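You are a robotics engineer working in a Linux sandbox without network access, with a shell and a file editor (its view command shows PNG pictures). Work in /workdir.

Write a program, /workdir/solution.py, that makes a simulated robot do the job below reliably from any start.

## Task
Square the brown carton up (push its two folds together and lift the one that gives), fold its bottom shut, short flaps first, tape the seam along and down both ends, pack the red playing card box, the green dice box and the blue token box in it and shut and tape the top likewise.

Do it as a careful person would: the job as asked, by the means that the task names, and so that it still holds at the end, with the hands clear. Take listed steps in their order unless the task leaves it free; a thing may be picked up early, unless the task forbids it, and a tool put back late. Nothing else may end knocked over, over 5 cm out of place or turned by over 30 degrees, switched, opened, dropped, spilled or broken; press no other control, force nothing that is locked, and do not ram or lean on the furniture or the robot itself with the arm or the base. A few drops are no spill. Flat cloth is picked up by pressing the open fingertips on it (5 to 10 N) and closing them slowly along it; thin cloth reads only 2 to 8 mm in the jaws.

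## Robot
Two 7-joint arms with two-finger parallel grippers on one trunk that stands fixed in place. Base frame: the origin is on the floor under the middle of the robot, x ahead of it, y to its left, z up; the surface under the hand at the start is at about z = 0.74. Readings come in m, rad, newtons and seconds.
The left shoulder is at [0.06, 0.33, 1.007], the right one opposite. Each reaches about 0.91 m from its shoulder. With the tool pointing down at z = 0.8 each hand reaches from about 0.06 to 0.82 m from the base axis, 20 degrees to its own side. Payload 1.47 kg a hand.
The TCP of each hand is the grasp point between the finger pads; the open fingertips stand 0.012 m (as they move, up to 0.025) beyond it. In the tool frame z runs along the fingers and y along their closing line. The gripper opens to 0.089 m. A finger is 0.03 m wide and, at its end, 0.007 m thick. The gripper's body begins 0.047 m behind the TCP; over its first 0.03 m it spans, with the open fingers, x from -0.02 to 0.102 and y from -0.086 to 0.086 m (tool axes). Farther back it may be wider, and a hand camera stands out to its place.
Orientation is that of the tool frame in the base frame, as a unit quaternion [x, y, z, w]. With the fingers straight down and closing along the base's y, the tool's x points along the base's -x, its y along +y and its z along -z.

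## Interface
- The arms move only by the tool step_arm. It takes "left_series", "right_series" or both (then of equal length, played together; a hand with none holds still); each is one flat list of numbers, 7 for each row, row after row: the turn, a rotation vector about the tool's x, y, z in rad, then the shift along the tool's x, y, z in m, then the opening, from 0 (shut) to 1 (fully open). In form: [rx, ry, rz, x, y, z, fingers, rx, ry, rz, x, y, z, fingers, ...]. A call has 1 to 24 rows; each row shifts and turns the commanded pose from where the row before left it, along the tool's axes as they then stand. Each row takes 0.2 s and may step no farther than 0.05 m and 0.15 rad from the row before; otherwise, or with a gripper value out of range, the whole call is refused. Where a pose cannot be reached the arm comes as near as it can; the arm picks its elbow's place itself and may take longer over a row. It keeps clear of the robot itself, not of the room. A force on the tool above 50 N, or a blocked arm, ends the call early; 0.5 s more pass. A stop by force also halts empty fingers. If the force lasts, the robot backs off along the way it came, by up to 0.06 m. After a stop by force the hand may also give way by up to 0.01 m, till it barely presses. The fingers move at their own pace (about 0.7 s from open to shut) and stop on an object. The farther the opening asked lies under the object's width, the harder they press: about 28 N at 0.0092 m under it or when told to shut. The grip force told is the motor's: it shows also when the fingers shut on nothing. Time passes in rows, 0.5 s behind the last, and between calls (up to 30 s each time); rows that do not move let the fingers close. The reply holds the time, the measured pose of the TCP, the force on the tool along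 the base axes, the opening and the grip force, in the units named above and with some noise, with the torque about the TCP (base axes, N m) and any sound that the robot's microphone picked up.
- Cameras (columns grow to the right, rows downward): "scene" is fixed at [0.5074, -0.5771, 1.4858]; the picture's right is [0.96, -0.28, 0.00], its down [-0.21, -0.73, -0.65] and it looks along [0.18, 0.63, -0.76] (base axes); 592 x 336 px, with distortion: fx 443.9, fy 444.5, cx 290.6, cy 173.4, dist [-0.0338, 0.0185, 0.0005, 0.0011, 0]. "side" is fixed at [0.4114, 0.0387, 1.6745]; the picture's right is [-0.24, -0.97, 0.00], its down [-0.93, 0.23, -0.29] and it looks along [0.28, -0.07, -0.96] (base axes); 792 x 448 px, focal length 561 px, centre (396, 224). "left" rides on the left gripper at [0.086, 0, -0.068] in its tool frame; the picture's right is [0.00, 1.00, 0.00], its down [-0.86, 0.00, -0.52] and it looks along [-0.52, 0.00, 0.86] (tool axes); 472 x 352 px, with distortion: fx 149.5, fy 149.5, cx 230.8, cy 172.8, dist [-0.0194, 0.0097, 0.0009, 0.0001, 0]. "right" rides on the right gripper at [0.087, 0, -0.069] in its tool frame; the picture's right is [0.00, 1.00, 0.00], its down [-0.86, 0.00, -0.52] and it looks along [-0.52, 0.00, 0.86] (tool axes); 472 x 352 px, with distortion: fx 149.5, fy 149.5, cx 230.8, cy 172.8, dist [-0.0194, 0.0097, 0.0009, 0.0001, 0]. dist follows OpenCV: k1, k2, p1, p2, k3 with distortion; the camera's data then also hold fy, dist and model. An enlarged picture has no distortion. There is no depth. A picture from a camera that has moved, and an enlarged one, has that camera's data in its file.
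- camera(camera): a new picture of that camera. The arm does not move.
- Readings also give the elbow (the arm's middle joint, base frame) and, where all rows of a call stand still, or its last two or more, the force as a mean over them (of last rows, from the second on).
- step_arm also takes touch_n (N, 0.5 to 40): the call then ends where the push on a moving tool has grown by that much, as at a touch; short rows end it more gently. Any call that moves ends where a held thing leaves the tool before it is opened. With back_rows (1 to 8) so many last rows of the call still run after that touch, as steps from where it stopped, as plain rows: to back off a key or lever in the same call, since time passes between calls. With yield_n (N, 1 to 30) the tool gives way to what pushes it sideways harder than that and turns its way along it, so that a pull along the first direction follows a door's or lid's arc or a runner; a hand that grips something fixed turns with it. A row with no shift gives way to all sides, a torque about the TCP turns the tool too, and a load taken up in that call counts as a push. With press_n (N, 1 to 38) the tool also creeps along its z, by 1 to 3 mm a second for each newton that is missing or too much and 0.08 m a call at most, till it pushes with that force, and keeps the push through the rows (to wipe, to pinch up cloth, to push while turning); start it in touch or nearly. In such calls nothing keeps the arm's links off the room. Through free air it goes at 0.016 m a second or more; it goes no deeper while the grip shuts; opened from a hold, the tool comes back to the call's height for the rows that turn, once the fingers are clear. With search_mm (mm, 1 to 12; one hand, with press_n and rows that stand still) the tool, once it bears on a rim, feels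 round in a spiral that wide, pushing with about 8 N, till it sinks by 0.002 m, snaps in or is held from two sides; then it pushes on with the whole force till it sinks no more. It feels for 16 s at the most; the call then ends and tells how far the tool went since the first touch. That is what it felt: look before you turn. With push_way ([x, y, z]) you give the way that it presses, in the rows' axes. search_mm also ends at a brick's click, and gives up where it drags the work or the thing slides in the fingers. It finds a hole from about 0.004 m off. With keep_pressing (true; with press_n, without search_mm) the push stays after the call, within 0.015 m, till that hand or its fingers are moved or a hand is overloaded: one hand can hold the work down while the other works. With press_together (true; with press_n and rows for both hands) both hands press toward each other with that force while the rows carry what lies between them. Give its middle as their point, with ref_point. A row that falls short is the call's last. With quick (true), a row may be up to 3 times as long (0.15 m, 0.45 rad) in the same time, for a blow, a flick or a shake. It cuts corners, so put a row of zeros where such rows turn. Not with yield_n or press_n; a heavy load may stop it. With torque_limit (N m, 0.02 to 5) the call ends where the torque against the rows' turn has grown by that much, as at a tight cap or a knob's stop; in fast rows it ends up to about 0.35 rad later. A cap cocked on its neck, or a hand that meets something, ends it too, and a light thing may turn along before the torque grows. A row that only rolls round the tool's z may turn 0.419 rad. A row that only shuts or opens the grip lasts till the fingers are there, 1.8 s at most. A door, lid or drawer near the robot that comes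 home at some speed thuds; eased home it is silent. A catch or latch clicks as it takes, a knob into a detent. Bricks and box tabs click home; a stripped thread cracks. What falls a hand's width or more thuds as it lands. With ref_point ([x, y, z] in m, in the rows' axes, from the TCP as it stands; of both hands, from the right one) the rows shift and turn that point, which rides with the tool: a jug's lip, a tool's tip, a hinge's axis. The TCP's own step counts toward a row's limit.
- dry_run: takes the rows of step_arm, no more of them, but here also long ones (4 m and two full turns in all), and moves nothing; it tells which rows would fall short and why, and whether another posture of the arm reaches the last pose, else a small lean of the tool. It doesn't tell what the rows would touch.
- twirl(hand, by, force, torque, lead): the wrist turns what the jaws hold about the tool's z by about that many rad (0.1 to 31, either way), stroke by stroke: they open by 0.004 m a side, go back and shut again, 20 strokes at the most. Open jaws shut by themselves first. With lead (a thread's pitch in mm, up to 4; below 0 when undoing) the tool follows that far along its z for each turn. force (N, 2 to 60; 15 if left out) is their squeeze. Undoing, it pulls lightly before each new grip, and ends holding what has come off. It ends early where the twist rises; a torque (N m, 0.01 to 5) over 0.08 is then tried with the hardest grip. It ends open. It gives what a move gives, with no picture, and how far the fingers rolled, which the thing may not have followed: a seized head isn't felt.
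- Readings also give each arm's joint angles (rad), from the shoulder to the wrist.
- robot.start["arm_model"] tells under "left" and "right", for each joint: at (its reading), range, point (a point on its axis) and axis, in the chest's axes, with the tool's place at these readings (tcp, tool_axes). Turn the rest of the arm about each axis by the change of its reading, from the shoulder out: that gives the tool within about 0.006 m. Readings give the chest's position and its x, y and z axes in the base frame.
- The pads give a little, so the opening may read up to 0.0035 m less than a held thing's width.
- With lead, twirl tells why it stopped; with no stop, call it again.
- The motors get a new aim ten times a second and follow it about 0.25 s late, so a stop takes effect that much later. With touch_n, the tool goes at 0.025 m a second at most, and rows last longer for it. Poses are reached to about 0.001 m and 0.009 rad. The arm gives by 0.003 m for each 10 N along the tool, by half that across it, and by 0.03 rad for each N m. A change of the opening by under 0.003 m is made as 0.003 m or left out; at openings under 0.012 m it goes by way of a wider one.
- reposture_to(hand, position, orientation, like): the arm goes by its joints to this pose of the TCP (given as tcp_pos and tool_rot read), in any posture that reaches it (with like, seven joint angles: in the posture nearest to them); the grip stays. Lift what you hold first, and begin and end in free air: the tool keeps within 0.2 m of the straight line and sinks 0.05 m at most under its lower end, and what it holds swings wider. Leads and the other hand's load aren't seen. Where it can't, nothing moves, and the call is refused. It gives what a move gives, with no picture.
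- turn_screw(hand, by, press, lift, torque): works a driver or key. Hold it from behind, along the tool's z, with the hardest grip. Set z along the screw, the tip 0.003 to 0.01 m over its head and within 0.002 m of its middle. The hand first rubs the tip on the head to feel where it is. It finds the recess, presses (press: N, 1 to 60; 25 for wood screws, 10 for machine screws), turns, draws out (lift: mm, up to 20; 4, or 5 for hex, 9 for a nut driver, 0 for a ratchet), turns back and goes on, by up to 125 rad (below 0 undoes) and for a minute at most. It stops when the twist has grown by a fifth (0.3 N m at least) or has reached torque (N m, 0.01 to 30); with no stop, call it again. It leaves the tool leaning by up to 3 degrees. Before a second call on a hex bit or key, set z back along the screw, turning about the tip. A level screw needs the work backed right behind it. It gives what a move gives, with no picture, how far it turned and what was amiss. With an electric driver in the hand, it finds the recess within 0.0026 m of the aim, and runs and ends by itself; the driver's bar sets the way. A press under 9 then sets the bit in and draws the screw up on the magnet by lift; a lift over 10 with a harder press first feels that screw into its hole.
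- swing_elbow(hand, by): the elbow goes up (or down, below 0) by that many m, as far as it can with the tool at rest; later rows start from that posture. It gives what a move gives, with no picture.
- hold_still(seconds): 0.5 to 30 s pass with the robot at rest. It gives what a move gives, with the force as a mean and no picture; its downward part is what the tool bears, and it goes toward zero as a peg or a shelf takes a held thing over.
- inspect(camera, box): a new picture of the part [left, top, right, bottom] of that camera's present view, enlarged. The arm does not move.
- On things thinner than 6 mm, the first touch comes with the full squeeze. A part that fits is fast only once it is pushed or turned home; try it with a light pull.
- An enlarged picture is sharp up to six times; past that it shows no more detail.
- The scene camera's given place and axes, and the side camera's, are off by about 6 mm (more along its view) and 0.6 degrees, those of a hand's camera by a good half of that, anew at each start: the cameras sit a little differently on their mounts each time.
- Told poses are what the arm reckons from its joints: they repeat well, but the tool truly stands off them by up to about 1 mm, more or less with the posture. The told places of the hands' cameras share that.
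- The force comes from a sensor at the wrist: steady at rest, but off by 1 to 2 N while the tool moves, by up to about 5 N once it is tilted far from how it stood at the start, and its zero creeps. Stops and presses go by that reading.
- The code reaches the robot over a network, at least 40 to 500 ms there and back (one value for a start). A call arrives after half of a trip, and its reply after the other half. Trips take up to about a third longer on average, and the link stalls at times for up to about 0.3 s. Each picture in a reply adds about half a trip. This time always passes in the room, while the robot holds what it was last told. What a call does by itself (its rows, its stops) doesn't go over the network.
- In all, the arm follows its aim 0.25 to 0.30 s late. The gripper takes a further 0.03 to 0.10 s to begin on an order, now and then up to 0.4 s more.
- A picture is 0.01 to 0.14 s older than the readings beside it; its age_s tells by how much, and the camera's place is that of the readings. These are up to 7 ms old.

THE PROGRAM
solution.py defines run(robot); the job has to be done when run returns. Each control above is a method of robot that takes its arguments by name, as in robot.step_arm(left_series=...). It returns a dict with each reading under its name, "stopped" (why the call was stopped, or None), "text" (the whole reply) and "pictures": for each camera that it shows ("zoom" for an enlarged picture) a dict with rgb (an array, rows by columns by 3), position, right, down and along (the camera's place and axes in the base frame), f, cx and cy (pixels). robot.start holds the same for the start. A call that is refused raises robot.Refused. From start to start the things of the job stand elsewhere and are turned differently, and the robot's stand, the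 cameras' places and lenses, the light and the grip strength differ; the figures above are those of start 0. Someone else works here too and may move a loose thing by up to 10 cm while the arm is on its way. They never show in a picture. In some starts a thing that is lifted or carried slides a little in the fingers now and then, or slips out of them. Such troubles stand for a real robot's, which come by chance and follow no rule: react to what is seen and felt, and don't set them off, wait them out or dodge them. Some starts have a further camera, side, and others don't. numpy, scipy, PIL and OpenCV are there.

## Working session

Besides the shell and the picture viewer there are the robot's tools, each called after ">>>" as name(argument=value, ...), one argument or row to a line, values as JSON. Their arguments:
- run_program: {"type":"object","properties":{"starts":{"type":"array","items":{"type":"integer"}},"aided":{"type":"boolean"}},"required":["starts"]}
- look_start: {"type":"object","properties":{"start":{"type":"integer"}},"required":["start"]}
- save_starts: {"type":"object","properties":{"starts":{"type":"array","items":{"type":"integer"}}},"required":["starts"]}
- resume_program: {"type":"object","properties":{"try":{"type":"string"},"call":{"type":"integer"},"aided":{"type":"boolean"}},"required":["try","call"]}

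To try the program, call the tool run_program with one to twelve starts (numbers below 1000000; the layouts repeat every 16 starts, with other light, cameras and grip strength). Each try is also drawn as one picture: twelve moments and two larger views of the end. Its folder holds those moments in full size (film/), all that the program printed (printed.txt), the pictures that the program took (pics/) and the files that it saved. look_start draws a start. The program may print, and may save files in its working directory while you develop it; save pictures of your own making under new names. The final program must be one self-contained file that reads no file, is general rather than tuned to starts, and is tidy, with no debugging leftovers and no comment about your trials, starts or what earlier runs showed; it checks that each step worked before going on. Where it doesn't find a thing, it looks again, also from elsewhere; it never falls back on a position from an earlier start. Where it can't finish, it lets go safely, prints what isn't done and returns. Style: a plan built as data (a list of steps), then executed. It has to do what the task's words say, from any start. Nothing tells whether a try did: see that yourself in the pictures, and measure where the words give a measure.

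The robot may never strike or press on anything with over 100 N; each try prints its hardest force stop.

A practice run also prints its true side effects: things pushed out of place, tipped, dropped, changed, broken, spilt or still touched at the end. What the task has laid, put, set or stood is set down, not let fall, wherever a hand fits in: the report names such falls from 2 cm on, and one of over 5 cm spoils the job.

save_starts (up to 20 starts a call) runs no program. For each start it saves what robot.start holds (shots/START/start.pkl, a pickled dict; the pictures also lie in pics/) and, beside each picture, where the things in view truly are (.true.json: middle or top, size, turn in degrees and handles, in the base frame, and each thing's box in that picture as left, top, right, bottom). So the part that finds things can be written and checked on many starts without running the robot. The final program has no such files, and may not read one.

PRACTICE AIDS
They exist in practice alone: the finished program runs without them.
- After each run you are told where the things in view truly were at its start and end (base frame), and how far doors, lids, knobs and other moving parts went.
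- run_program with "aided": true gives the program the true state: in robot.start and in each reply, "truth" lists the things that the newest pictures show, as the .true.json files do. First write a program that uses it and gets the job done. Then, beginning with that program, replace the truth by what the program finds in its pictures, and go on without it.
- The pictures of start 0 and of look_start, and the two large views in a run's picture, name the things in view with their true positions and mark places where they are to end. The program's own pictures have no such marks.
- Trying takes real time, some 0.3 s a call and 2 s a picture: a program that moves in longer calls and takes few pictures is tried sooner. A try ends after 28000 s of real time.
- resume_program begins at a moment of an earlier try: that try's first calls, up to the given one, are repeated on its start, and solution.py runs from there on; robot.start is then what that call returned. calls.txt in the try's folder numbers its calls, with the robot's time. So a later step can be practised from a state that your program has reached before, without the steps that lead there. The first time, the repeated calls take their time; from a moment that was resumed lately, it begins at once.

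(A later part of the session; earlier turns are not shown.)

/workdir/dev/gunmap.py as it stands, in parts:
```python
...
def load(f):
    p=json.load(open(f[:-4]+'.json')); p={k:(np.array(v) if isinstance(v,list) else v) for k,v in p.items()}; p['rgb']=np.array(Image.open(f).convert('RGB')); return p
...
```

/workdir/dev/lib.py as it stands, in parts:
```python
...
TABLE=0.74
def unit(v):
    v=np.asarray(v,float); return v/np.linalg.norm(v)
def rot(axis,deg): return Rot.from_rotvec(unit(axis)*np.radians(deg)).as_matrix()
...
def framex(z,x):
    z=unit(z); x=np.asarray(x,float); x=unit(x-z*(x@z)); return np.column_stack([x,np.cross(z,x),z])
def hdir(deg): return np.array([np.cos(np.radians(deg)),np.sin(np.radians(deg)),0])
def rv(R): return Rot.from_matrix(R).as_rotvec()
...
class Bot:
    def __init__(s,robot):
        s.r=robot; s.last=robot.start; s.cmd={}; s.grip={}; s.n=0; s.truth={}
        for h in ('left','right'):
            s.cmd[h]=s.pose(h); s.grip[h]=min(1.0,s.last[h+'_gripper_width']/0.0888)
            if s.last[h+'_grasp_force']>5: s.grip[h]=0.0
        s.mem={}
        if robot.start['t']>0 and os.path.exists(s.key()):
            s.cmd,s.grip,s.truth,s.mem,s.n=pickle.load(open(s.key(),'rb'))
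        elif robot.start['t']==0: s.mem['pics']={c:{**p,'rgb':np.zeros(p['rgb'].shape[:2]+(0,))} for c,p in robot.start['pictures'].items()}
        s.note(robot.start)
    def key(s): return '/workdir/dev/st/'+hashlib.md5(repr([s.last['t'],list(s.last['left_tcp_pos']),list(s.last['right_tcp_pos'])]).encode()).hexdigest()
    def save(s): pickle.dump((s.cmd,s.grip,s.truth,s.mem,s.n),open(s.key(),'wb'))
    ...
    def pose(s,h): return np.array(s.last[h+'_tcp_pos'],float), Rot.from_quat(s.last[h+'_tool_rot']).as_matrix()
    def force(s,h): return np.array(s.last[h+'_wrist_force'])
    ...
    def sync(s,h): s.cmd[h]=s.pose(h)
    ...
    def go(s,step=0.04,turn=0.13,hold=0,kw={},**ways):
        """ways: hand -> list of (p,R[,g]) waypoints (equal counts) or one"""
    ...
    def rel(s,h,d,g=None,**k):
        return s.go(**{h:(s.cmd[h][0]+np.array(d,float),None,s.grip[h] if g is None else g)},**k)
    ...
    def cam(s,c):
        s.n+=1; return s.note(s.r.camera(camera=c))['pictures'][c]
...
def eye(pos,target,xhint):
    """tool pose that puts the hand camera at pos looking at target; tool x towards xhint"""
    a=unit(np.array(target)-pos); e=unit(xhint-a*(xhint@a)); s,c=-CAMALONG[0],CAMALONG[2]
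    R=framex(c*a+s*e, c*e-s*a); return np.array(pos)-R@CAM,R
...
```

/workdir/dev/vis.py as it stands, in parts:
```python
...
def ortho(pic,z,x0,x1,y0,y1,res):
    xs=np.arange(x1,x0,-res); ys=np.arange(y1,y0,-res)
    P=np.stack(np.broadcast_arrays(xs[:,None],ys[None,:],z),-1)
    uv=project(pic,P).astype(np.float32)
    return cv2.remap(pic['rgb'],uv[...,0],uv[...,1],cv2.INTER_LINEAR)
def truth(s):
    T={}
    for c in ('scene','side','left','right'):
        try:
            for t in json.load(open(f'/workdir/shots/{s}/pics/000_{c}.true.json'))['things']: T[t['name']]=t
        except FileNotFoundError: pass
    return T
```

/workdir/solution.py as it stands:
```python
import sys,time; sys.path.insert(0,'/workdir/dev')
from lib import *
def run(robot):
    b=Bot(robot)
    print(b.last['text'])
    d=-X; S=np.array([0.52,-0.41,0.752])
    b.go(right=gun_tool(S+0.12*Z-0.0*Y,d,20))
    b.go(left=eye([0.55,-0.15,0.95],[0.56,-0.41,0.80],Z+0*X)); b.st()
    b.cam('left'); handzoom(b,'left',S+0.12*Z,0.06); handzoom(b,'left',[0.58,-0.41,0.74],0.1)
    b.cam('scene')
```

View /workdir/m.png

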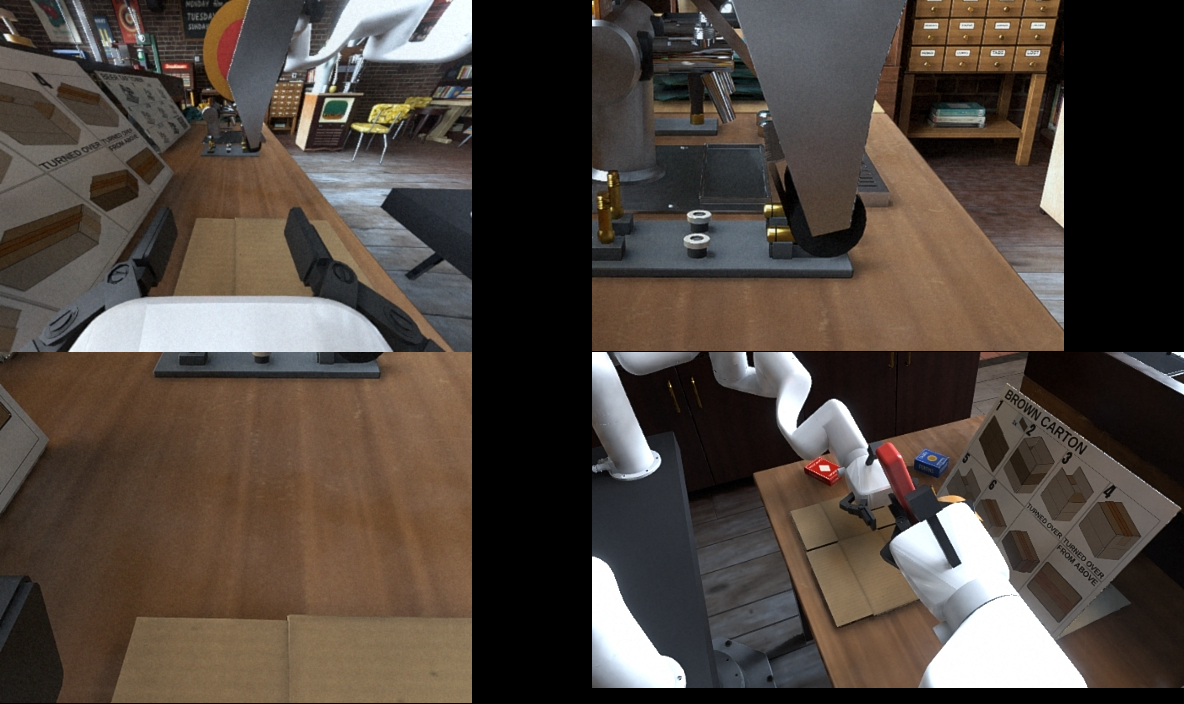

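```bash
cd /workdir
cat dev/vis.py; python3 - <<'E'
import json,glob
for s in range(16):
    T={}
    for f in sorted(glob.glob(f'shots/{s}/pics/*.true.json')):
        for t in json.load(open(f))['things']: T[t['name']]=t
    print(s,[f.split('_')[-1][:-10] for f in sorted(glob.glob(f'shots/{s}/pics/*.true.json'))].count('side'),*[ (k.split()[0][:4]+k.split()[-1][:3],*T[k]['centre'][:2],int(T[k]['yaw'])) for k in('brown carton','red playing card box','green dice box','blue token box','red tape gun','leaflet') if k in T])
E
```

```text
import numpy as np, cv2, pickle, json
def project(pic,P):
    d=np.asarray(P,float)-pic['position']; z=d@np.array(pic['along']); z=np.where(z<1e-3,1e-3,z)
    x=d@np.array(pic['right'])/z; y=d@np.array(pic['down'])/z
    if pic.get('dist') is not None:
        k1,k2,p1,p2,k3=pic['dist']; r=x*x+y*y; s=1+k1*r+k2*r*r+k3*r**3
        x,y=x*s+2*p1*x*y+p2*(r+2*x*x), y*s+p1*(r+2*y*y)+2*p2*x*y
    return np.stack([pic['cx']+pic['f']*x, pic['cy']+pic.get('fy',pic['f'])*y],-1)
def ortho(pic,z,x0,x1,y0,y1,res):
    xs=np.arange(x1,x0,-res); ys=np.arange(y1,y0,-res)
    P=np.stack(np.broadcast_arrays(xs[:,None],ys[None,:],z),-1)
    uv=project(pic,P).astype(np.float32)
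    return cv2.remap(pic['rgb'],uv[...,0],uv[...,1],cv2.INTER_LINEAR)
def truth(s):
    T={}
    for c in ('scene','side','left','right'):
        try:
            for t in json.load(open(f'/workdir/shots/{s}/pics/000_{c}.true.json'))['things']: T[t['name']]=t
        except FileNotFoundError: pass
    return T
0 1 ('redbox', 0.478, 0.166, -72) ('greebox', 0.481, 0.071, -134) ('bluebox', 0.679, 0.16, -164)
1 1 ('browcar', 0.522, -0.137, -77) ('redbox', 0.492, 0.044, 119) ('greebox', 0.603, 0.045, -63) ('bluebox', 0.717, 0.154, -128) ('redgun', 0.602, -0.492, 10)
2 1 ('browcar', 0.469, 0.0, -71) ('redbox', 0.653, 0.164, 170) ('greebox', 0.754, 0.114, 84) ('bluebox', 0.436, 0.17, 110)
3 1 ('browcar', 0.447, -0.315, -99) ('redbox', 0.49, -0.076, -160) ('greebox', 0.712, -0.181, 62) ('bluebox', 0.642, -0.091, -127) ('redgun', 0.505, -0.681, -8)
4 1 ('browcar', 0.502, -0.102, -89) ('redbox', 0.506, 0.102, -150) ('greebox', 0.649, 0.081, -76) ('bluebox', 0.764, 0.019, -145) ('redgun', 0.535, -0.432, 11)
5 1 ('redbox', 0.519, -0.109, -139) ('greebox', 0.617, -0.168, 142) ('bluebox', 0.71, -0.186, 94) ('redgun', 0.488, -0.652, 1)
6 1 ('browcar', 0.464, -0.304, -119) ('redbox', 0.38, -0.046, -79) ('greebox', 0.524, -0.08, -114) ('bluebox', 0.695, -0.055, 115)
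7 1 ('browcar', 0.555, -0.326, -104) ('redbox', 0.376, -0.234, 163) ('greebox', 0.509, -0.161, 175) ('bluebox', 0.622, -0.101, -142) ('redgun', 0.401, -0.65, 0)
8 1 ('browcar', 0.566, -0.185, -101) ('redbox', 0.6, -0.012, 71) ('greebox', 0.805, -0.021, -66) ('bluebox', 0.711, 0.013, 79)
9 1 ('browcar', 0.554, -0.09, -97) ('redbox', 0.437, 0.085, 177) ('greebox', 0.586, 0.078, -167) ('bluebox', 0.704, 0.138, 75) ('redgun', 0.72, -0.455, -10)
10 1 ('browcar', 0.502, -0.204, -112) ('redbox', 0.503, -0.025, 31) ('greebox', 0.72, -0.207, 66) ('bluebox', 0.663, -0.098, 173)
11 1 ('browcar', 0.681, -0.155, -91) ('redbox', 0.428, -0.037, 155) ('greebox', 0.652, 0.015, 151) ('bluebox', 0.779, 0.001, -75)
12 1 ('browcar', 0.565, -0.1, -63) ('redbox', 0.437, 0.129, 11) ('greebox', 0.557, 0.087, 60) ('bluebox', 0.654, 0.13, -141)
13 1 ('redbox', 0.392, -0.042, 166) ('greebox', 0.515, -0.038, 166) ('bluebox', 0.654, 0.0, 64) ('redgun', 0.484, -0.533, 15)
14 1 ('browcar', 0.485, -0.122, -60) ('redbox', 0.495, 0.088, 79) ('greebox', 0.609, 0.093, -105) ('bluebox', 0.709, 0.042, 151)
15 1 ('browcar', 0.652, -0.109, -75) ('redbox', 0.536, 0.126, 7) ('greebox', 0.484, 0.013, -42) ('bluebox', 0.668, 0.133, 62)
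```

```bash
cd /workdir; cat > dev/layouts.py <<'E'
import sys; sys.path.insert(0,'/workdir/dev')
from vis import *
res=0.0028; x0,x1,y0,y1=0.15,1.05,-0.85,0.35
tiles=[]
for s in range(int(sys.argv[1]),int(sys.argv[2])):
    st=pickle.load(open(f'/workdir/shots/{s}/start.pkl','rb'))
    im=ortho(st['pictures']['scene'],0.745,x0,x1,y0,y1,res)
    p=st['pictures']['right']; o=ortho(p,0.745,x0,x1,y0,y1,res)
    m=im.sum(-1)==0; im[m]=o[m]
    im=np.ascontiguousarray(im[...,::-1])
    f=lambda x,y:(int((y1-y)/res),int((x1-x)/res))
    for x in np.arange(0.2,1.01,0.1):
        for y in np.arange(-0.8,0.31,0.1): cv2.circle(im,f(x,y),1,(255,255,0),-1)
    cv2.circle(im,f(0.5,0),4,(0,0,255),1)
    cv2.putText(im,str(s),(5,20),0,0.7,(0,255,0),2); tiles.append(im)
cv2.imwrite('/workdir/m.png',np.vstack([np.hstack(tiles[i:i+4]) for i in range(0,len(tiles),4)]))
E
python3 dev/layouts.py 0 16
```

```text
(no output)
```

View /workdir/m.png

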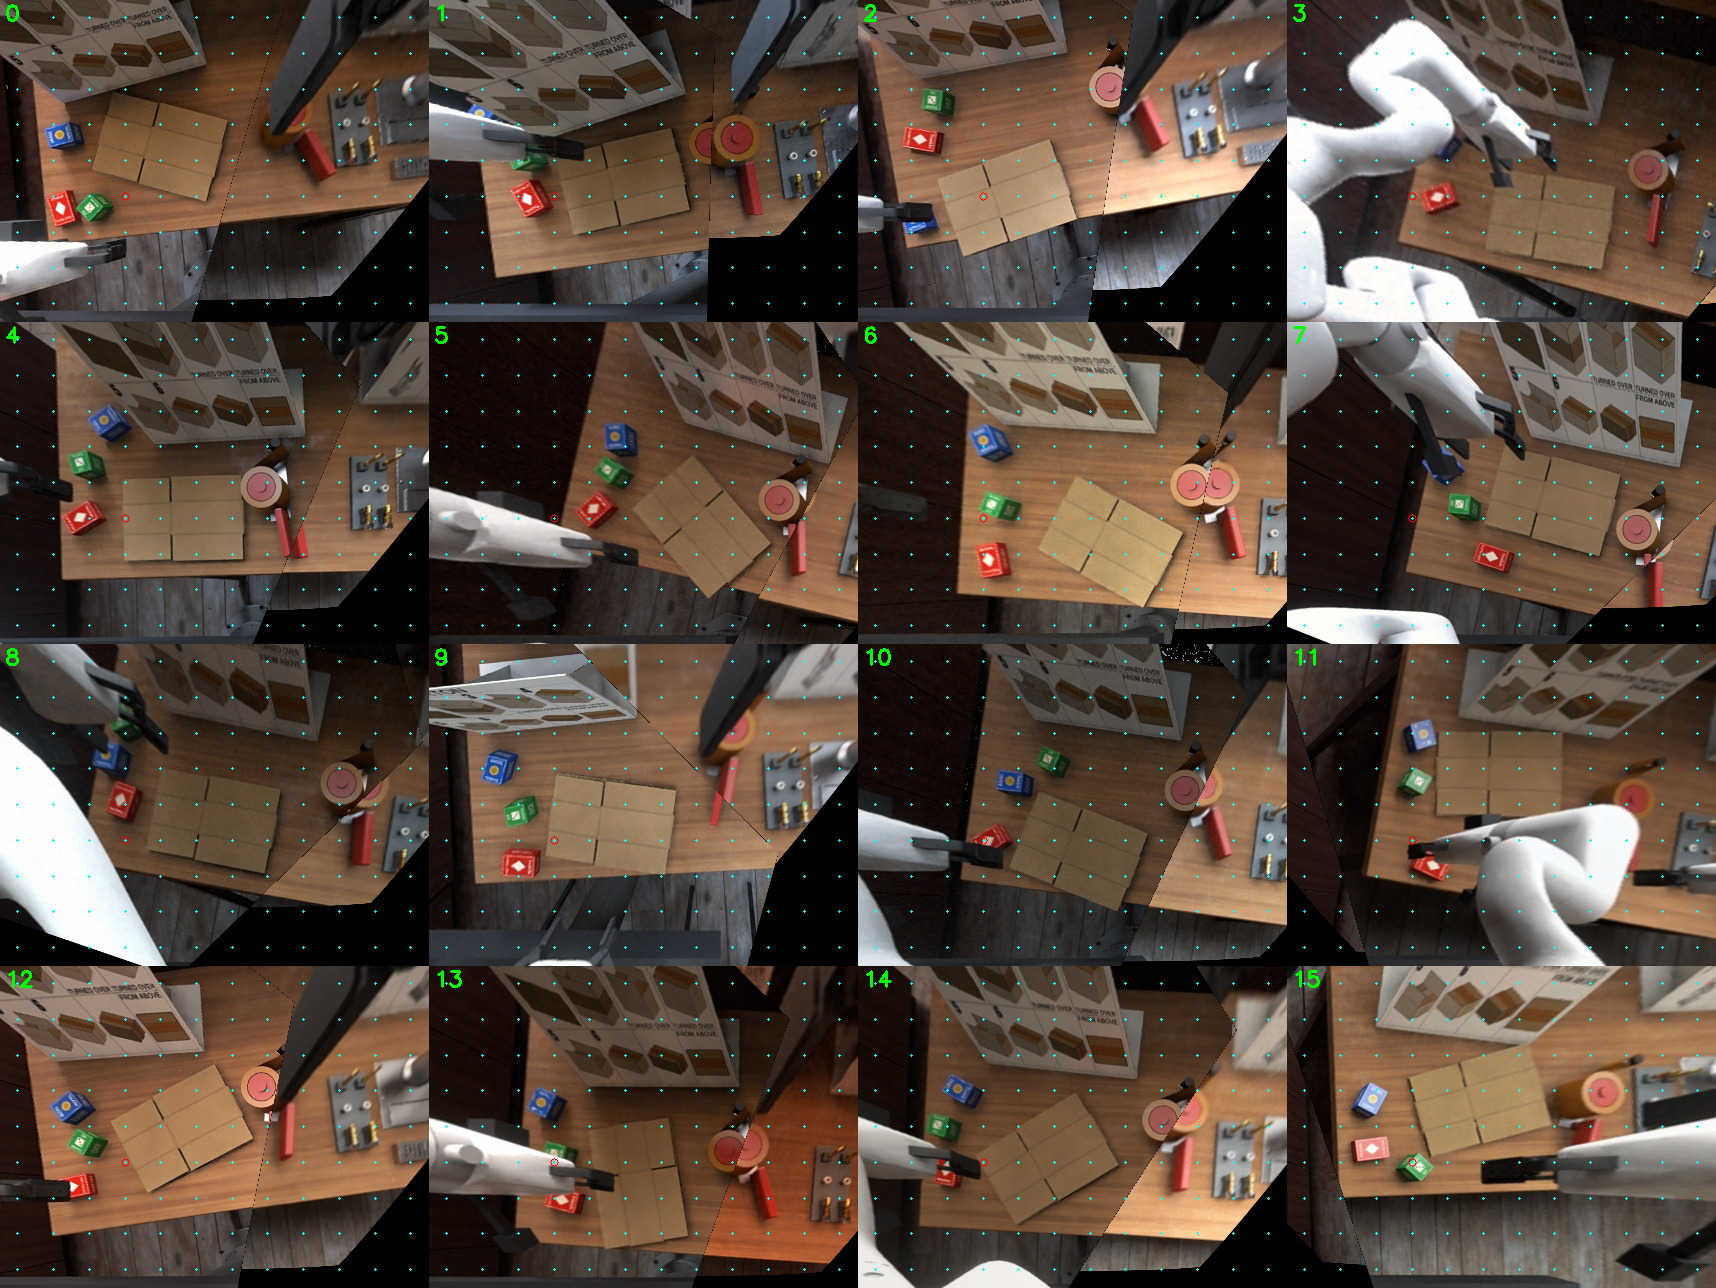

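```bash
cd /workdir; python3 - <<'E'
import pickle,numpy as np
st=pickle.load(open('shots/0/start.pkl','rb'))
print(st.keys())
for h in('left','right'):
    m=st['arm_model'][h]
    print(m.keys() if isinstance(m,dict) else type(m))
    for j in m['joints']: print(j)
    print(m['tcp'],m['tool_axes'])
for s in range(16):
    st=pickle.load(open(f'shots/{s}/start.pkl','rb'))
    print(s,np.round(st['left_tcp_pos'],2),np.round(st['right_tcp_pos'],2),st['left_joint angles'],st['right_joint angles'],st['chest position'] if 'chest position' in st else '')
E
```

```text
dict_keys(['stopped', 'text', 't', 'left_tcp_pos', 'left_tool_rot', 'left_wrist_force', 'left_torque', 'left_gripper_width', 'left_grasp_force', 'left_joint angles', 'left_elbow', 'right_tcp_pos', 'right_tool_rot', 'right_wrist_force', 'right_torque', 'right_gripper_width', 'right_grasp_force', 'right_joint angles', 'right_elbow', 'chest position', 'chest axes', 'pictures', 'arm_model'])
dict_keys(['at', 'range', 'point', 'axis', 'slides', 'tcp', 'tool_axes'])Traceback (most recent call last):
  File "<stdin>", line 7, in <module>
KeyError: 'joints'
```

```bash
cd /workdir; python3 - <<'E'
import pickle,numpy as np
st=pickle.load(open('shots/0/start.pkl','rb'))
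for h in('left','right'):
    m=st['arm_model'][h]
    for k,v in m.items(): print(h,k,v)
for s in range(16):
    st=pickle.load(open(f'shots/{s}/start.pkl','rb'))
    print(s,np.round(st['left_tcp_pos'],2),np.round(st['right_tcp_pos'],2),st['left_joint angles'],st['right_joint angles'],st['chest position'])
E
```

```text
left at [1.27531, -0.40212, -0.7182, 2.00102, -0.26372, 1.45491, -2.5138]
left range [[-3.05433, 3.05433], [-2.02458, 2.05949], [-3.05433, 3.05433], [-0.05236, 3.15905], [-3.05433, 3.05433], [-1.65806, 3.10669], [-3.05433, 3.05433]]
left point [[0.06, 0.33, 0.0], [0.06, 0.33, 0.0], [0.0266, 0.4397, 0.2696], [0.0703, 0.4149, 0.2851], [0.3641, 0.2258, 0.3197], [0.3641, 0.2258, 0.3197], [0.4256, 0.1812, 0.2227]]
left axis [[0.0, 0.0, -1.0], [0.9567, 0.2912, 0.0], [0.1139, -0.3744, -0.9203], [0.5441, 0.7985, -0.2575], [-0.803, 0.5846, 0.1161], [0.5887, 0.8083, 0.0015], [-0.0005, -0.0015, 1.0]]
left slides [False, False, False, False, False, False, False]
left tcp [0.4257, 0.1815, 0.0729]
left tool_axes [[-1.0, 0.0017, -0.0005], [0.0017, 1.0, 0.0015], [0.0005, 0.0015, -1.0]]
right at [1.14633, -0.37961, -0.64001, 2.0923, -0.22916, 1.36555, -2.55307]
right range [[-3.05433, 3.05433], [-2.02458, 2.05949], [-3.05433, 3.05433], [-0.05236, 3.15905], [-3.05433, 3.05433], [-1.65806, 3.10669], [-3.05433, 3.05433]]
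right point [[0.06, -0.33, 0.0], [0.06, -0.33, 0.0], [0.0153, -0.4289, 0.2721], [0.06, -0.4062, 0.2877], [0.3613, -0.226, 0.2914], [0.3613, -0.226, 0.2914], [0.4245, -0.184, 0.1943]]
right axis [[0.0, 0.0, 1.0], [-0.9112, 0.4119, 0.0], [-0.1526, -0.3377, 0.9288], [-0.5024, 0.8358, 0.2213], [0.814, 0.5435, -0.205], [-0.5555, 0.8315, -0.001], [-0.0005, -0.0015, -1.0]]
right slides [False, False, False, False, False, False, False]
right tcp [0.4244, -0.1842, 0.0445]
right tool_axes [[-1.0, -0.0005, 0.0005], [-0.0005, 1.0, -0.0015], [-0.0005, -0.0015, -1.0]]
0 [0.43 0.18 1.08] [ 0.42 -0.18  1.05] [1.276, -0.401, -0.717, 2.002, -0.264, 1.456, -2.513] [1.147, -0.38, -0.641, 2.093, -0.229, 1.365, -2.553] [-0.0002, -0.0, 1.007]
1 [0.44 0.14 1.04] [ 0.57 -0.32  0.98] [0.841, -0.206, -0.351, 2.033, -0.073, 1.304, -2.625] [1.963, -0.764, -1.546, 1.789, -0.773, 1.429, -2.578] [0.0, 0.0001, 1.007]
2 [0.42 0.2  1.04] [ 0.45 -0.11  1.05] [1.653, -0.703, -0.953, 2.11, -0.564, 1.503, -2.271] [0.56, -0.108, -0.042, 1.923, -0.003, 1.326, -2.621] [-0.0, 0.0002, 1.0069]
3 [ 0.46 -0.02  1.06] [ 0.4  -0.52  1.04] [0.613, 0.185, 0.113, 1.559, -0.021, 1.398, -2.414] [-1.18, -0.349, 0.574, 2.124, 0.194, 1.319, 2.459] [0.0, 0.0002, 1.0072]
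4 [0.42 0.19 1.03] [ 0.46 -0.2   1.05] [1.262, -0.44, -0.747, 2.166, -0.304, 1.319, -2.499] [1.649, -0.532, -1.051, 1.986, -0.461, 1.454, -2.421] [-0.0, -0.0003, 1.007]
5 [ 0.46 -0.01  1.04] [ 0.32 -0.44  1.01] [0.452, 0.161, 0.267, 1.639, -0.044, 1.347, -2.416] [-1.004, -0.766, 0.461, 2.478, 0.319, 1.384, 2.421] [-0.0001, 0.0001, 1.007]
6 [ 0.46 -0.    1.07] [ 0.41 -0.37  1.08] [0.485, 0.154, 0.227, 1.573, -0.035, 1.421, -2.428] [1.354, -0.944, -0.873, 2.056, -0.682, 1.759, -2.548] [-0.0001, -0.0, 1.0069]
7 [ 0.46 -0.    1.05] [ 0.46 -0.45  1.04] [0.482, 0.157, 0.234, 1.628, -0.037, 1.36, -2.421] [-1.213, -0.33, 0.801, 2.066, 0.243, 1.314, 2.639] [0.0001, 0.0, 1.0069]
8 [0.45 0.09 1.  ] [ 0.52 -0.33  1.02] [0.429, -0.049, 0.119, 1.99, 0.005, 1.199, -2.597] [1.625, -0.618, -1.307, 1.939, -0.602, 1.419, -2.665] [-0.0002, -0.0, 1.007]
9 [0.43 0.18 1.02] [ 0.53 -0.23  0.98] [1.276, -0.393, -0.763, 2.171, -0.281, 1.272, -2.505] [2.032, -0.787, -1.429, 1.887, -0.785, 1.445, -2.358] [0.0001, 0.0001, 1.0071]
10 [0.46 0.07 1.02] [ 0.38 -0.35  1.08] [0.428, -0.019, 0.143, 1.918, 0.003, 1.241, -2.573] [1.475, -1.11, -0.796, 2.114, -0.742, 1.883, -2.368] [0.0, 0.0, 1.0071]
11 [0.44 0.13 0.98] [ 0.39 -0.25  1.05] [0.766, -0.131, -0.271, 2.138, -0.038, 1.129, -2.627] [1.101, -0.635, -0.641, 2.232, -0.365, 1.447, -2.534] [0.0001, -0.0003, 1.0071]
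12 [0.44 0.16 1.01] [ 0.42 -0.2   1.06] [0.866, -0.234, -0.398, 2.155, -0.096, 1.204, -2.63] [1.606, -0.654, -0.918, 2.065, -0.506, 1.52, -2.311] [-0.0001, 0.0, 1.007]
13 [0.39 0.06 1.06] [ 0.39 -0.36  1.04] [0.651, -0.188, 0.035, 1.984, 0.007, 1.346, -2.457] [-1.075, -0.714, 0.712, 2.257, 0.443, 1.473, 2.599] [-0.0002, 0.0001, 1.0069]
14 [0.45 0.1  1.03] [ 0.41 -0.22  1.05] [0.525, -0.086, 0.003, 1.951, 0.0, 1.276, -2.613] [1.541, -0.723, -0.883, 2.136, -0.538, 1.524, -2.311] [-0.0001, -0.0, 1.0068]
15 [0.44 0.13 1.06] [ 0.43 -0.18  1.08] [0.831, -0.171, -0.323, 1.937, -0.054, 1.367, -2.618] [1.66, -0.59, -0.944, 1.977, -0.469, 1.541, -2.32] [-0.0, -0.0001, 1.007]
```

```bash
cd /workdir; cat > dev/kin.py <<'E'
import sys; sys.path.insert(0,'/workdir/dev')
from lib import *
_st=pickle.load(open('/workdir/shots/0/start.pkl','rb'))
CH=np.array([0,0,1.007])
def skew(a): return np.array([[0,-a[2],a[1]],[a[2],0,-a[0]],[-a[1],a[0],0]])
class Arm:
    def __init__(s,h):
        m=_st['arm_model'][h]; s.h=h; s.at=np.array(m['at']); s.rng=np.array(m['range']); s.pt=np.array(m['point'])+CH
        s.ax=np.array([unit(a) for a in m['axis']]); s.tcp=np.array(m['tcp'])+CH
        U,_,V=np.linalg.svd(np.array(m['tool_axes']).T); s.R=U@V; s.K=[skew(a) for a in s.ax]
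    def fk(s,q):
        R=np.eye(3); t=np.zeros(3); P=[];A=[]
        for i in range(7):
            P.append(R@s.pt[i]+t); A.append(R@s.ax[i]); a=q[i]-s.at[i]
            Ri=np.eye(3)+np.sin(a)*s.K[i]+(1-np.cos(a))*s.K[i]@s.K[i]
            t=t+R@(s.pt[i]-Ri@s.pt[i]); R=R@Ri
        return R@s.tcp+t,R@s.R,np.array(P),np.array(A)
    def ik(s,p,R,q,it=60,pref=None,w=0.0):
        q=np.array(q,float)
        for _ in range(it):
            p0,R0,P,A=s.fk(q); e=np.r_[p-p0,0.3*rv(R@R0.T)]
            if np.linalg.norm(e)<2e-4 and _>2: break
            J=np.vstack([np.cross(A,p0-P).T,0.3*A.T]); Ji=J.T@np.linalg.inv(J@J.T+1e-4*np.eye(6))
            d=Ji@e; N=np.eye(7)-Ji@J
            g=np.maximum(0,s.rng[:,0]+0.4-q)-np.maximum(0,q-s.rng[:,1]+0.4)
            if pref is not None: g=g+w*(pref-q)
            d+=0.3*N@g
            d*=min(1,0.3/np.abs(d).max()); q=np.clip(q+d,s.rng[:,0],s.rng[:,1])
        p0,R0,P,A=s.fk(q)
        return q,np.linalg.norm(np.r_[p-p0,0.3*rv(R@R0.T)])
    def margin(s,q): return np.minimum(q-s.rng[:,0],s.rng[:,1]-q).min()
    def caps(s,q):
        p,R,P,A=s.fk(q); T=lambda *v:p+R@np.array(v)
        fa=unit(A[4]); fa=fa*np.sign(fa@(P[4]-P[3]))
        return dict(base=(P[0]-0.26*Z,P[0]+0.0*Z,0.07),upper=(P[1],P[3],0.06),fore=(P[3],P[4],0.06),wrist=(P[4],T(0,0,-.247),0.05),
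                    link=(T(0,0,-.25),T(0,0,-.1),0.045),body=(T(0,-.02,-.075),T(0,.02,-.075),0.035),cam=(T(0.04,0,-.11),T(0.09,0,-.084),0.018),fing=(T(0,0,-.04),T(0,0,0.012),0.015))
ARM={h:Arm(h) for h in('left','right')}
def segd(a,b,c,d):
    u=b-a; v=d-c; w=a-c; A=u@u+1e-12;B=u@v;C=v@v+1e-12;D=u@w;E=v@w; den=A*C-B*B
    s=np.clip((B*E-C*D)/den,0,1) if den>1e-12 else 0
    t=np.clip((B*s+E)/C,0,1); s=np.clip((B*t-D)/A,0,1)
    return np.linalg.norm(w+s*u-t*v)
def gap(A,B,skip=()):
    return min((segd(a[0],a[1],b[0],b[1])-a[2]-b[2],i,j) for i,a in A.items() for j,b in B.items() if (i,j) not in skip)
def selfgap(c): return gap({k:c[k] for k in('base','upper')},{k:c[k] for k in('wrist','link','body','cam','fing')})
def solve(h,p,R,n=30,seed=0):
    """several distinct solutions"""
    rs=np.random.RandomState(seed); a=ARM[h]; out=[]
    for i in range(n):
        q0=np.array([rs.uniform(-1.5,1.5),rs.uniform(-.8,.8),rs.uniform(-1,1),1.8,rs.uniform(-2.5,2.5),rs.uniform(-.5,2.5),rs.uniform(-2.5,2.5)])
        q,e=a.ik(p,R,q0,100)
        if e<1e-3: out.append(q)
    return out
def track(h,path,q):
    a=ARM[h]; Q=[]; err=0
    for p,R in path:
        q,e=a.ik(p,R,q,30); Q.append(q); err=max(err,e)
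    return np.array(Q),err
E
cat > dev/t_tape.py <<'E'
from kin import *
def gun_pose(roller,d,lean,tilt=0,gg=-0.058):
    g=-(Z*np.cos(np.radians(lean))+d*np.sin(np.radians(lean))); z=np.cross(d,Z); w=-z; n=np.cross(w,g)
    G=np.column_stack([g,n,w]); t=np.radians(tilt)
    return np.array(roller)+G@(np.array([gg,-.016,.0025])-ROLLER), framex(z*np.cos(t)+g*np.sin(t),-g), G
def path(c,d,top):
    W=[(-.1155,-.05,-24),(-.1155,0,-24),(-.1035,.012,-10),(-.05,.012,10),(0,.012,25),(.05,.012,35),(.1035,.012,45),(.1155,0,50),(.1155,-.05,50)]
    return [(np.array([c[0],c[1],top])+a*d+b*Z,l) for a,b,l in W]
for c in [(0.46,-0.32),(0.46,-0.15),(0.55,-0.2),(0.6,-0.05),(0.5,-0.05)]:
  for yaw in (190,180,165,150,135,120):
    out=[]
    for top in (0.905,0.84):
        d=hdir(yaw); W=path(c,d,top); PP=[gun_pose(r,d,l) for r,l in W]; best=None
        for q in solve('right',*PP[0][:2],n=8):
            Q,e=track('right',[x[:2] for x in PP],q)
            if e>2e-3: continue
            m=min(ARM['right'].margin(q) for q in Q); sg=9
            for q,(r,l),(p,R,G) in zip(Q,W,PP):
                cp=ARM['right'].caps(q); gun={'h':(r+G@(np.array([-.14,-.016,0])-ROLLER),r+G@(np.array([-.03,-.016,0])-ROLLER),0.02)}
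                sg=min(sg,selfgap(cp)[0],gap(gun,{k:cp[k] for k in('base','upper','fore')})[0])
            sc=min(m/4,sg)
            if best is None or sc>best[0]: best=(sc,m,sg,Q[0],Q[-1])
        out.append('none' if best is None else f'm={best[1]:.2f} gap={best[2]:.3f} {np.round(best[3],1)}->{np.round(best[4],1)}')
    print(c,yaw,out[0],'|',out[1][:18])
E
cd dev; time python3 t_tape.py
```

```text
(0.46, -0.32) 190 m=0.40 gap=0.029 [-0.8  1.4  1.3  0.9  0.3  1.7 -1.2]->[-2.6  1.7  1.6  2.5 -0.   1.8 -2.4] | m=0.39 gap=0.015 [
(0.46, -0.32) 180 m=0.24 gap=0.017 [-1.   1.4  1.3  1.2  0.3  1.4 -1.3]->[-2.8  1.6  1.6  2.8 -0.   1.6 -2.4] | m=0.24 gap=0.002 [
(0.46, -0.32) 165 m=0.06 gap=0.007 [ 2.  -1.1 -2.   1.5  0.7  1.3 -1.5]->[-0.2 -1.3 -1.3  3.1  0.3  1.5 -2.7] | m=0.00 gap=-0.014 
(0.46, -0.32) 150 m=0.07 gap=-0.020 [-0.7  1.3  0.5  0.7 -2.1 -1.5  1.7]->[-2.5  1.   1.3  3.1 -2.6 -0.7 -0.3] | m=0.00 gap=-0.025 
(0.46, -0.32) 135 none | none
(0.46, -0.32) 120 m=0.01 gap=-0.004 [-0.6  0.2 -0.2  2.3  1.8  1.4 -2. ]->[ 0.1 -1.6  1.7  3.1  3.   0.3 -2.2] | none
(0.46, -0.15) 190 m=0.14 gap=0.039 [-0.7  1.4  1.5  1.2  0.2  1.2 -1.2]->[-2.6  1.7  1.5  3.  -0.1  1.3 -2.4] | m=0.14 gap=0.024 [
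(0.46, -0.15) 180 none | none
(0.46, -0.15) 165 none | none
(0.46, -0.15) 150 none | none
(0.46, -0.15) 135 m=0.11 gap=0.046 [-0.4  0.6  0.   2.  -1.2 -1.4  0.9]->[-0.7 -0.5  2.   3.   0.5 -1.4 -0.4] | none
(0.46, -0.15) 120 m=0.21 gap=0.075 [-0.9  0.5  0.5  2.4 -1.1 -1.3  0.6]->[-0.4 -1.3  1.7  2.8  0.4 -0.7  0.2] | m=0.01 gap=0.071 [
(0.55, -0.2) 190 none | none
(0.55, -0.2) 180 none | none
(0.55, -0.2) 165 m=0.01 gap=0.019 [ 2.4 -1.1 -2.1  1.2  0.8  1.1 -1.5]->[ 0.8 -1.2 -1.   3.1  1.   0.6 -3. ] | none
(0.55, -0.2) 150 none | none
(0.55, -0.2) 135 m=0.08 gap=0.062 [ 1.7 -1.2 -1.7  1.9  1.   0.4 -1.8]->[ 2.6 -1.4 -1.6  2.9  0.  -1.6 -2.3] | m=0.09 gap=0.062 [
(0.55, -0.2) 120 m=0.10 gap=0.117 [-0.5  0.6 -0.   1.9 -1.1 -1.3  0.9]->[ 0.4  0.4  0.7  2.6  0.4 -1.6 -1.2] | m=0.00 gap=0.103 [
(0.6, -0.05) 190 none | none
(0.6, -0.05) 180 none | none
(0.6, -0.05) 165 m=0.28 gap=0.094 [-0.5  1.6  1.6  1.  -0.   0.8 -1.1]->[-1.   1.3  1.4  2.9 -0.6 -0.6 -1.8] | m=0.29 gap=0.091 [
(0.6, -0.05) 150 m=0.40 gap=0.129 [-0.8  1.6  1.6  1.5 -0.1  0.3 -1.1]->[-0.3  0.8  1.2  2.7 -0.2 -1.3 -1.6] | m=0.31 gap=0.129 [
(0.6, -0.05) 135 m=0.32 gap=0.158 [-0.2  0.9  0.   1.4 -1.1 -1.1  1.1]->[ 0.8  0.5  0.2  2.4  0.2 -1.3 -1. ] | m=0.17 gap=0.157 [
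(0.6, -0.05) 120 m=0.40 gap=0.174 [-0.1  0.6 -0.   2.  -0.7 -1.2  0.8]->[ 1.   0.6  0.2  2.1  0.6 -1.3 -1.2] | m=0.30 gap=0.173 [
(0.5, -0.05) 190 m=0.12 gap=0.049 [-0.3  1.5  1.5  0.8  0.1  1.2 -1.2]->[-1.9  1.7  1.5  3.  -0.3  0.7 -2.3] | m=0.13 gap=0.048 [
(0.5, -0.05) 180 m=0.00 gap=0.023 [-0.2  1.   0.5  1.2  1.2  1.3 -1.6]->[-0.7 -1.1  0.9  3.1  2.1  2.2 -3.1] | m=0.01 gap=0.014 [
(0.5, -0.05) 165 m=0.05 gap=0.028 [-0.1  0.6  0.1  1.6  1.7  1.3 -1.8]->[ 0.1 -1.   1.   3.1  2.7  1.3 -3. ] | m=0.05 gap=0.020 [
(0.5, -0.05) 150 m=0.11 gap=0.081 [-0.5  1.   0.5  1.4 -1.6 -1.   1.1]->[-1.1 -0.5  2.1  2.9  0.  -1.5 -0.4] | m=0.07 gap=0.080 [
(0.5, -0.05) 135 m=0.14 gap=0.133 [-0.2  0.6  0.   2.  -1.  -1.3  0.9]->[ 0.7  0.5  0.6  2.6  0.5 -1.5 -1.2] | m=0.00 gap=0.118 [
(0.5, -0.05) 120 m=0.16 gap=0.147 [-0.2  0.4  0.   2.4 -0.7 -1.3  0.6]->[ 0.9  0.6  0.5  2.2  0.7 -1.5 -1.4] | m=0.10 gap=0.129 [
real	0m19.114s
user	0m18.890s
sys	0m0.110s
```

```bash
cd /workdir
cat runs/013_start9/solution.py; cut -c1-200 runs/013_start9/printed.txt | tail -42;  cat runs/014_start9/solution.py
```

```text
import sys,time; sys.path.insert(0,'/workdir/dev')
from lib import *
def run(robot):
    b=Bot(robot)
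    T=b.truth['brown carton']; u=hdir(T['yaw']); h=np.cross(Z,u); O=np.array(T['centre']); O[2]=TABLE
    P=lambda a,z,hh=0: O+a*u+z*Z+hh*h
    def tool(tilt,sgn):  # sgn=+1 hand at +u end
        return framex(-Z*np.cos(np.radians(tilt))-sgn*u*np.sin(np.radians(tilt)),-h)
    def at(pt,R,sgn):  # inner corner of the tip at pt
        yy=R[:,1]*np.sign(R[:,1]@(-sgn*u))
        return (pt-0.0245*R[:,2]-0.006*yy,R,0)
    def corner(hd):
        sgn=1 if hd=='right' else -1; p,R=b.pose(hd); yy=R[:,1]*np.sign(R[:,1]@(-sgn*u)); c=p+0.0245*R[:,2]+0.006*yy-O
        return np.round([c@u*1e3,c[2]*1e3,np.degrees(np.arcsin(-sgn*R[:,2]@u))],1)
    def show(tag):
        f=lambda hd:np.round([b.force(hd)@u,b.force(hd)[2]],1)
        t=b.truth['brown carton']
        print(tag,f('left'),f('right'),corner('left'),corner('right'),b.truth['left wall']['now'],round((np.array(t['centre'])-O)@u,3),t['tilt'],(b.last['stopped'] or '')[:60])
    b.go(left=at(P(-0.113,0.08),tool(0,-1),-1),right=at(P(0.255,0.08),tool(0,1),1))
    b.sync('left'); b.sync('right')
    for tl,tr,zl,zr in ((2,2,0.0015,0.0015),(12,12,0.0035,0.0092),(12,12,0.005,0.008)):
        RL=tool(tl,-1); RR=tool(tr,1)
        b.go(left=at(P(-0.106,zl),RL,-1),right=at(P(0.255,zr),RR,1),step=0.006)
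        for d in (0.012,0.022,0.028,0.033):
            b.go(left=at(P(-0.1+d*1.35,zl),RL,-1),right=at(P(0.24-d*0.8,zr),RR,1),step=0.003); show((tl,zl,zr,d))
            if b.truth['left wall']['now']>6 or b.last['stopped']: break
        b.rel('right',0.015*Z,step=0.003); show('lift')
        if b.truth['left wall']['now']>4 or b.last['stopped']: break
        b.rel('right',-0.015*Z,step=0.003)
    else: return
    b.cam('scene')
(2, 0.0015, 0.0015, 0.012) [-18.3   3.6] [22.5  6.9] [-100.2    2.2    0.6] [245.6   2.2   0.8] 2.0 -0.001 0 
(2, 0.0015, 0.0015, 0.022) [-31.5   8.7] [33.2  9.3] [-99.3   2.5  -0.5] [244.8   2.3   0.2] 2.0 -0.002 0 
(2, 0.0015, 0.0015, 0.028) [-40.9  10. ] [39.6 10.5] [-99.2   2.5  -1.1] [245.    2.3  -0.2] 2.0 -0.002 0 
(2, 0.0015, 0.0015, 0.033) [-1.8  1.6] [2.4 0.5] [-100.7    3.2   -2.4] [246.9   2.5  -1. ] 2.0 0.0 0 stopped in row 3 (left hand): the arm was blocked (hand on s
lift [-2.6  0. ] [ 2.7 -0.3] [-100.4    1.7   -1.8] [246.4  17.2  -0.6] 2.0 0.0 3 
(12, 0.0035, 0.0092, 0.012) [-16.7   2.9] [18.6  2.8] [-95.4   2.7  11.7] [240.8   8.3  11.3] 2.0 0.003 0 
(12, 0.0035, 0.0092, 0.022) [-29.9   6.2] [29.2  4.8] [-93.8   3.1  10.8] [239.8   8.2  10.6] 2.0 0.004 0 
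(12, 0.0035, 0.0092, 0.028) [-38.8   8.2] [36.4  6.1] [-93.2   3.3  10.2] [240.2   8.2  10.1] 2.0 0.004 0 
(12, 0.0035, 0.0092, 0.033) [-45.1  10.4] [42.5  6.4] [-92.4   2.9   9.7] [240.6   8.2   9.5] 2.0 0.004 0 
lift [-44.8  10.1] [41.   3.9] [-92.2   2.9   9.8] [239.8  22.2   9.5] 7.7 0.005 0 
import sys,time; sys.path.insert(0,'/workdir/dev')
from lib import *
def run(robot):
    b=Bot(robot)
    u=hdir(-97); h=np.cross(Z,u); O=np.array([0.554,-0.09,TABLE])
    P=lambda a,z,hh=0: O+a*u+z*Z+hh*h
    def tool(tilt,sgn):  # sgn=+1 hand at +u end
        return framex(-Z*np.cos(np.radians(tilt))-sgn*u*np.sin(np.radians(tilt)),-h)
    def at(pt,R,sgn):  # inner corner of the tip at pt
        yy=R[:,1]*np.sign(R[:,1]@(-sgn*u))
        return (pt-0.0245*R[:,2]-0.006*yy,R,0)
    def corner(hd):
        sgn=1 if hd=='right' else -1; p,R=b.pose(hd); yy=R[:,1]*np.sign(R[:,1]@(-sgn*u)); c=p+0.0245*R[:,2]+0.006*yy-O
        return np.round([c@u*1e3,c[2]*1e3,np.degrees(np.arcsin(-sgn*R[:,2]@u))],1)
    def show(tag):
        f=lambda hd:np.round([b.force(hd)@u,b.force(hd)[2]],1)
        t=b.truth['brown carton']
        print(tag,f('left'),f('right'),corner('left'),corner('right'),b.truth['left wall']['now'],round((np.array(t['centre'])-O)@u,3),t['tilt'],(b.last['stopped'] or '')[:60])
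    import pickle; b.mem['pics']={c:{**p,'rgb':np.zeros(p['rgb'].shape[:2]+(0,))} for c,p in pickle.load(open('/workdir/shots/9/start.pkl','rb'))['pictures'].items()}
    RL=tool(12,-1); RR=tool(12,1)
    b.cmd['left']=at(P(-0.1+0.033*1.35,0.005),RL,-1)[:2]; b.cmd['right']=at(P(0.24-0.033*0.8,0.0242),RR,1)[:2]
    b.go(left=at(P(-0.1+0.018*1.35,0.004),RL,-1),right=at(P(0.24-0.018*0.8,0.0242),RR,1),step=0.004); show('ease')
    for a,d in ((15,0.012),(20,0.006),(25,0.002),(30,0),(40,0),(50,0)):
        a1=np.radians(a)
        b.go(left=at(P(-0.098+d*1.35,0.004),RL,-1),right=at(P(0.1+0.14*np.cos(a1)-d*0.8,0.0035+0.14*np.sin(a1)),RR,1),step=0.006); show(a)
    b.cam('scene')
    for i in range(5): b.rel('right',0.01*u); show('back')
    b.rel('right',0.06*u); show('back')
    robot.hold_still(seconds=5); b.cam('scene'); show('end')
```

```bash
cd /workdir; cat > solution.py <<'E'
import sys,time; sys.path.insert(0,'/workdir/dev')
from lib import *
def run(robot):
    b=Bot(robot)
    T=b.truth['brown carton']; u=hdir(T['yaw']); h=np.cross(Z,u); O=np.array(T['centre']); O[2]=TABLE
    P=lambda a,z,hh=0: O+a*u+z*Z+hh*h
    # support function on the table, right hand
    S=P(0.07,0,0.17)
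    b.go(left=([0.4,0.3,1.05],None,0),right=(S+0.15*Z,framex(-Z,-Y),0)); b.sync('right')
    for tilt in (0,5,10,20,35):
        R=rot(X,-tilt)@framex(-Z,-Y)
        low=0.0245*np.cos(np.radians(tilt))+0.015*np.sin(np.radians(tilt))
        b.go(right=(S+(low+0.008)*Z,R),hold=1)
        b.go(right=(S+(low-0.008)*Z,R),step=0.001,kw=dict(touch_n=2))
        p,Rm=b.pose('right'); print(tilt,np.degrees(np.arccos(-Rm[2,2])).round(1),'above sharp model mm',round((p[2]-TABLE-low)*1e3,2),b.force('right'))
        b.rel('right',0.01*Z)
    b.rel('right',0.1*Z)
    def tool(tilt,sgn): return framex(-Z*np.cos(np.radians(tilt))-sgn*u*np.sin(np.radians(tilt)),sgn*u)
    def at(pt,R): return (pt-R@np.array([-0.015,0,0.0245]),R,0)
    def corner(hd):
        p,R=b.pose(hd); c=p+R@np.array([-0.015,0,0.0245])-O
        return np.round([c@u*1e3,c[2]*1e3,np.degrees(np.arcsin(-R[2,0]))],1)
    def show(tag):
        f=lambda hd:np.round([b.force(hd)@u,b.force(hd)[2]],1)
        t=b.truth['brown carton']
        print(tag,f('left'),f('right'),corner('left'),corner('right'),b.truth['left wall']['now'],round((np.array(t['centre'])-O)@u,3),t['tilt'],(b.last['stopped'] or '')[:60])
    b.go(left=at(P(-0.11,0.08),tool(4,-1)),right=at(P(0.255,0.08),tool(4,1)))
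    b.sync('left'); b.sync('right'); print(b.q('left'),b.q('right'))
    for tl,tr,zl,zr in ((5,8,0.002,0.006),):
        RL=tool(tl,-1); RR=tool(tr,1)
        b.go(left=at(P(-0.106,zl),RL),right=at(P(0.25,zr),RR),step=0.008,hold=1); show('down')
        b.go(left=at(P(-0.1+0.008,zl),RL),right=at(P(0.24-0.006,zr),RR),step=0.003); show('grip')
        zr+=0.015
        b.go(right=at(P(0.24-0.006,zr),RR),step=0.003); show('lift')
        for d in (0.012,0.016,0.02,0.024,0.028):
            b.go(left=at(P(-0.1+d*1.2,zl),RL),right=at(P(0.24-d*0.9,zr),RR),step=0.003,hold=3); show(d)
            if b.truth['left wall']['now']>4 or b.last['stopped']: break
    b.cam('scene')
E
```

```text
(no output)
```

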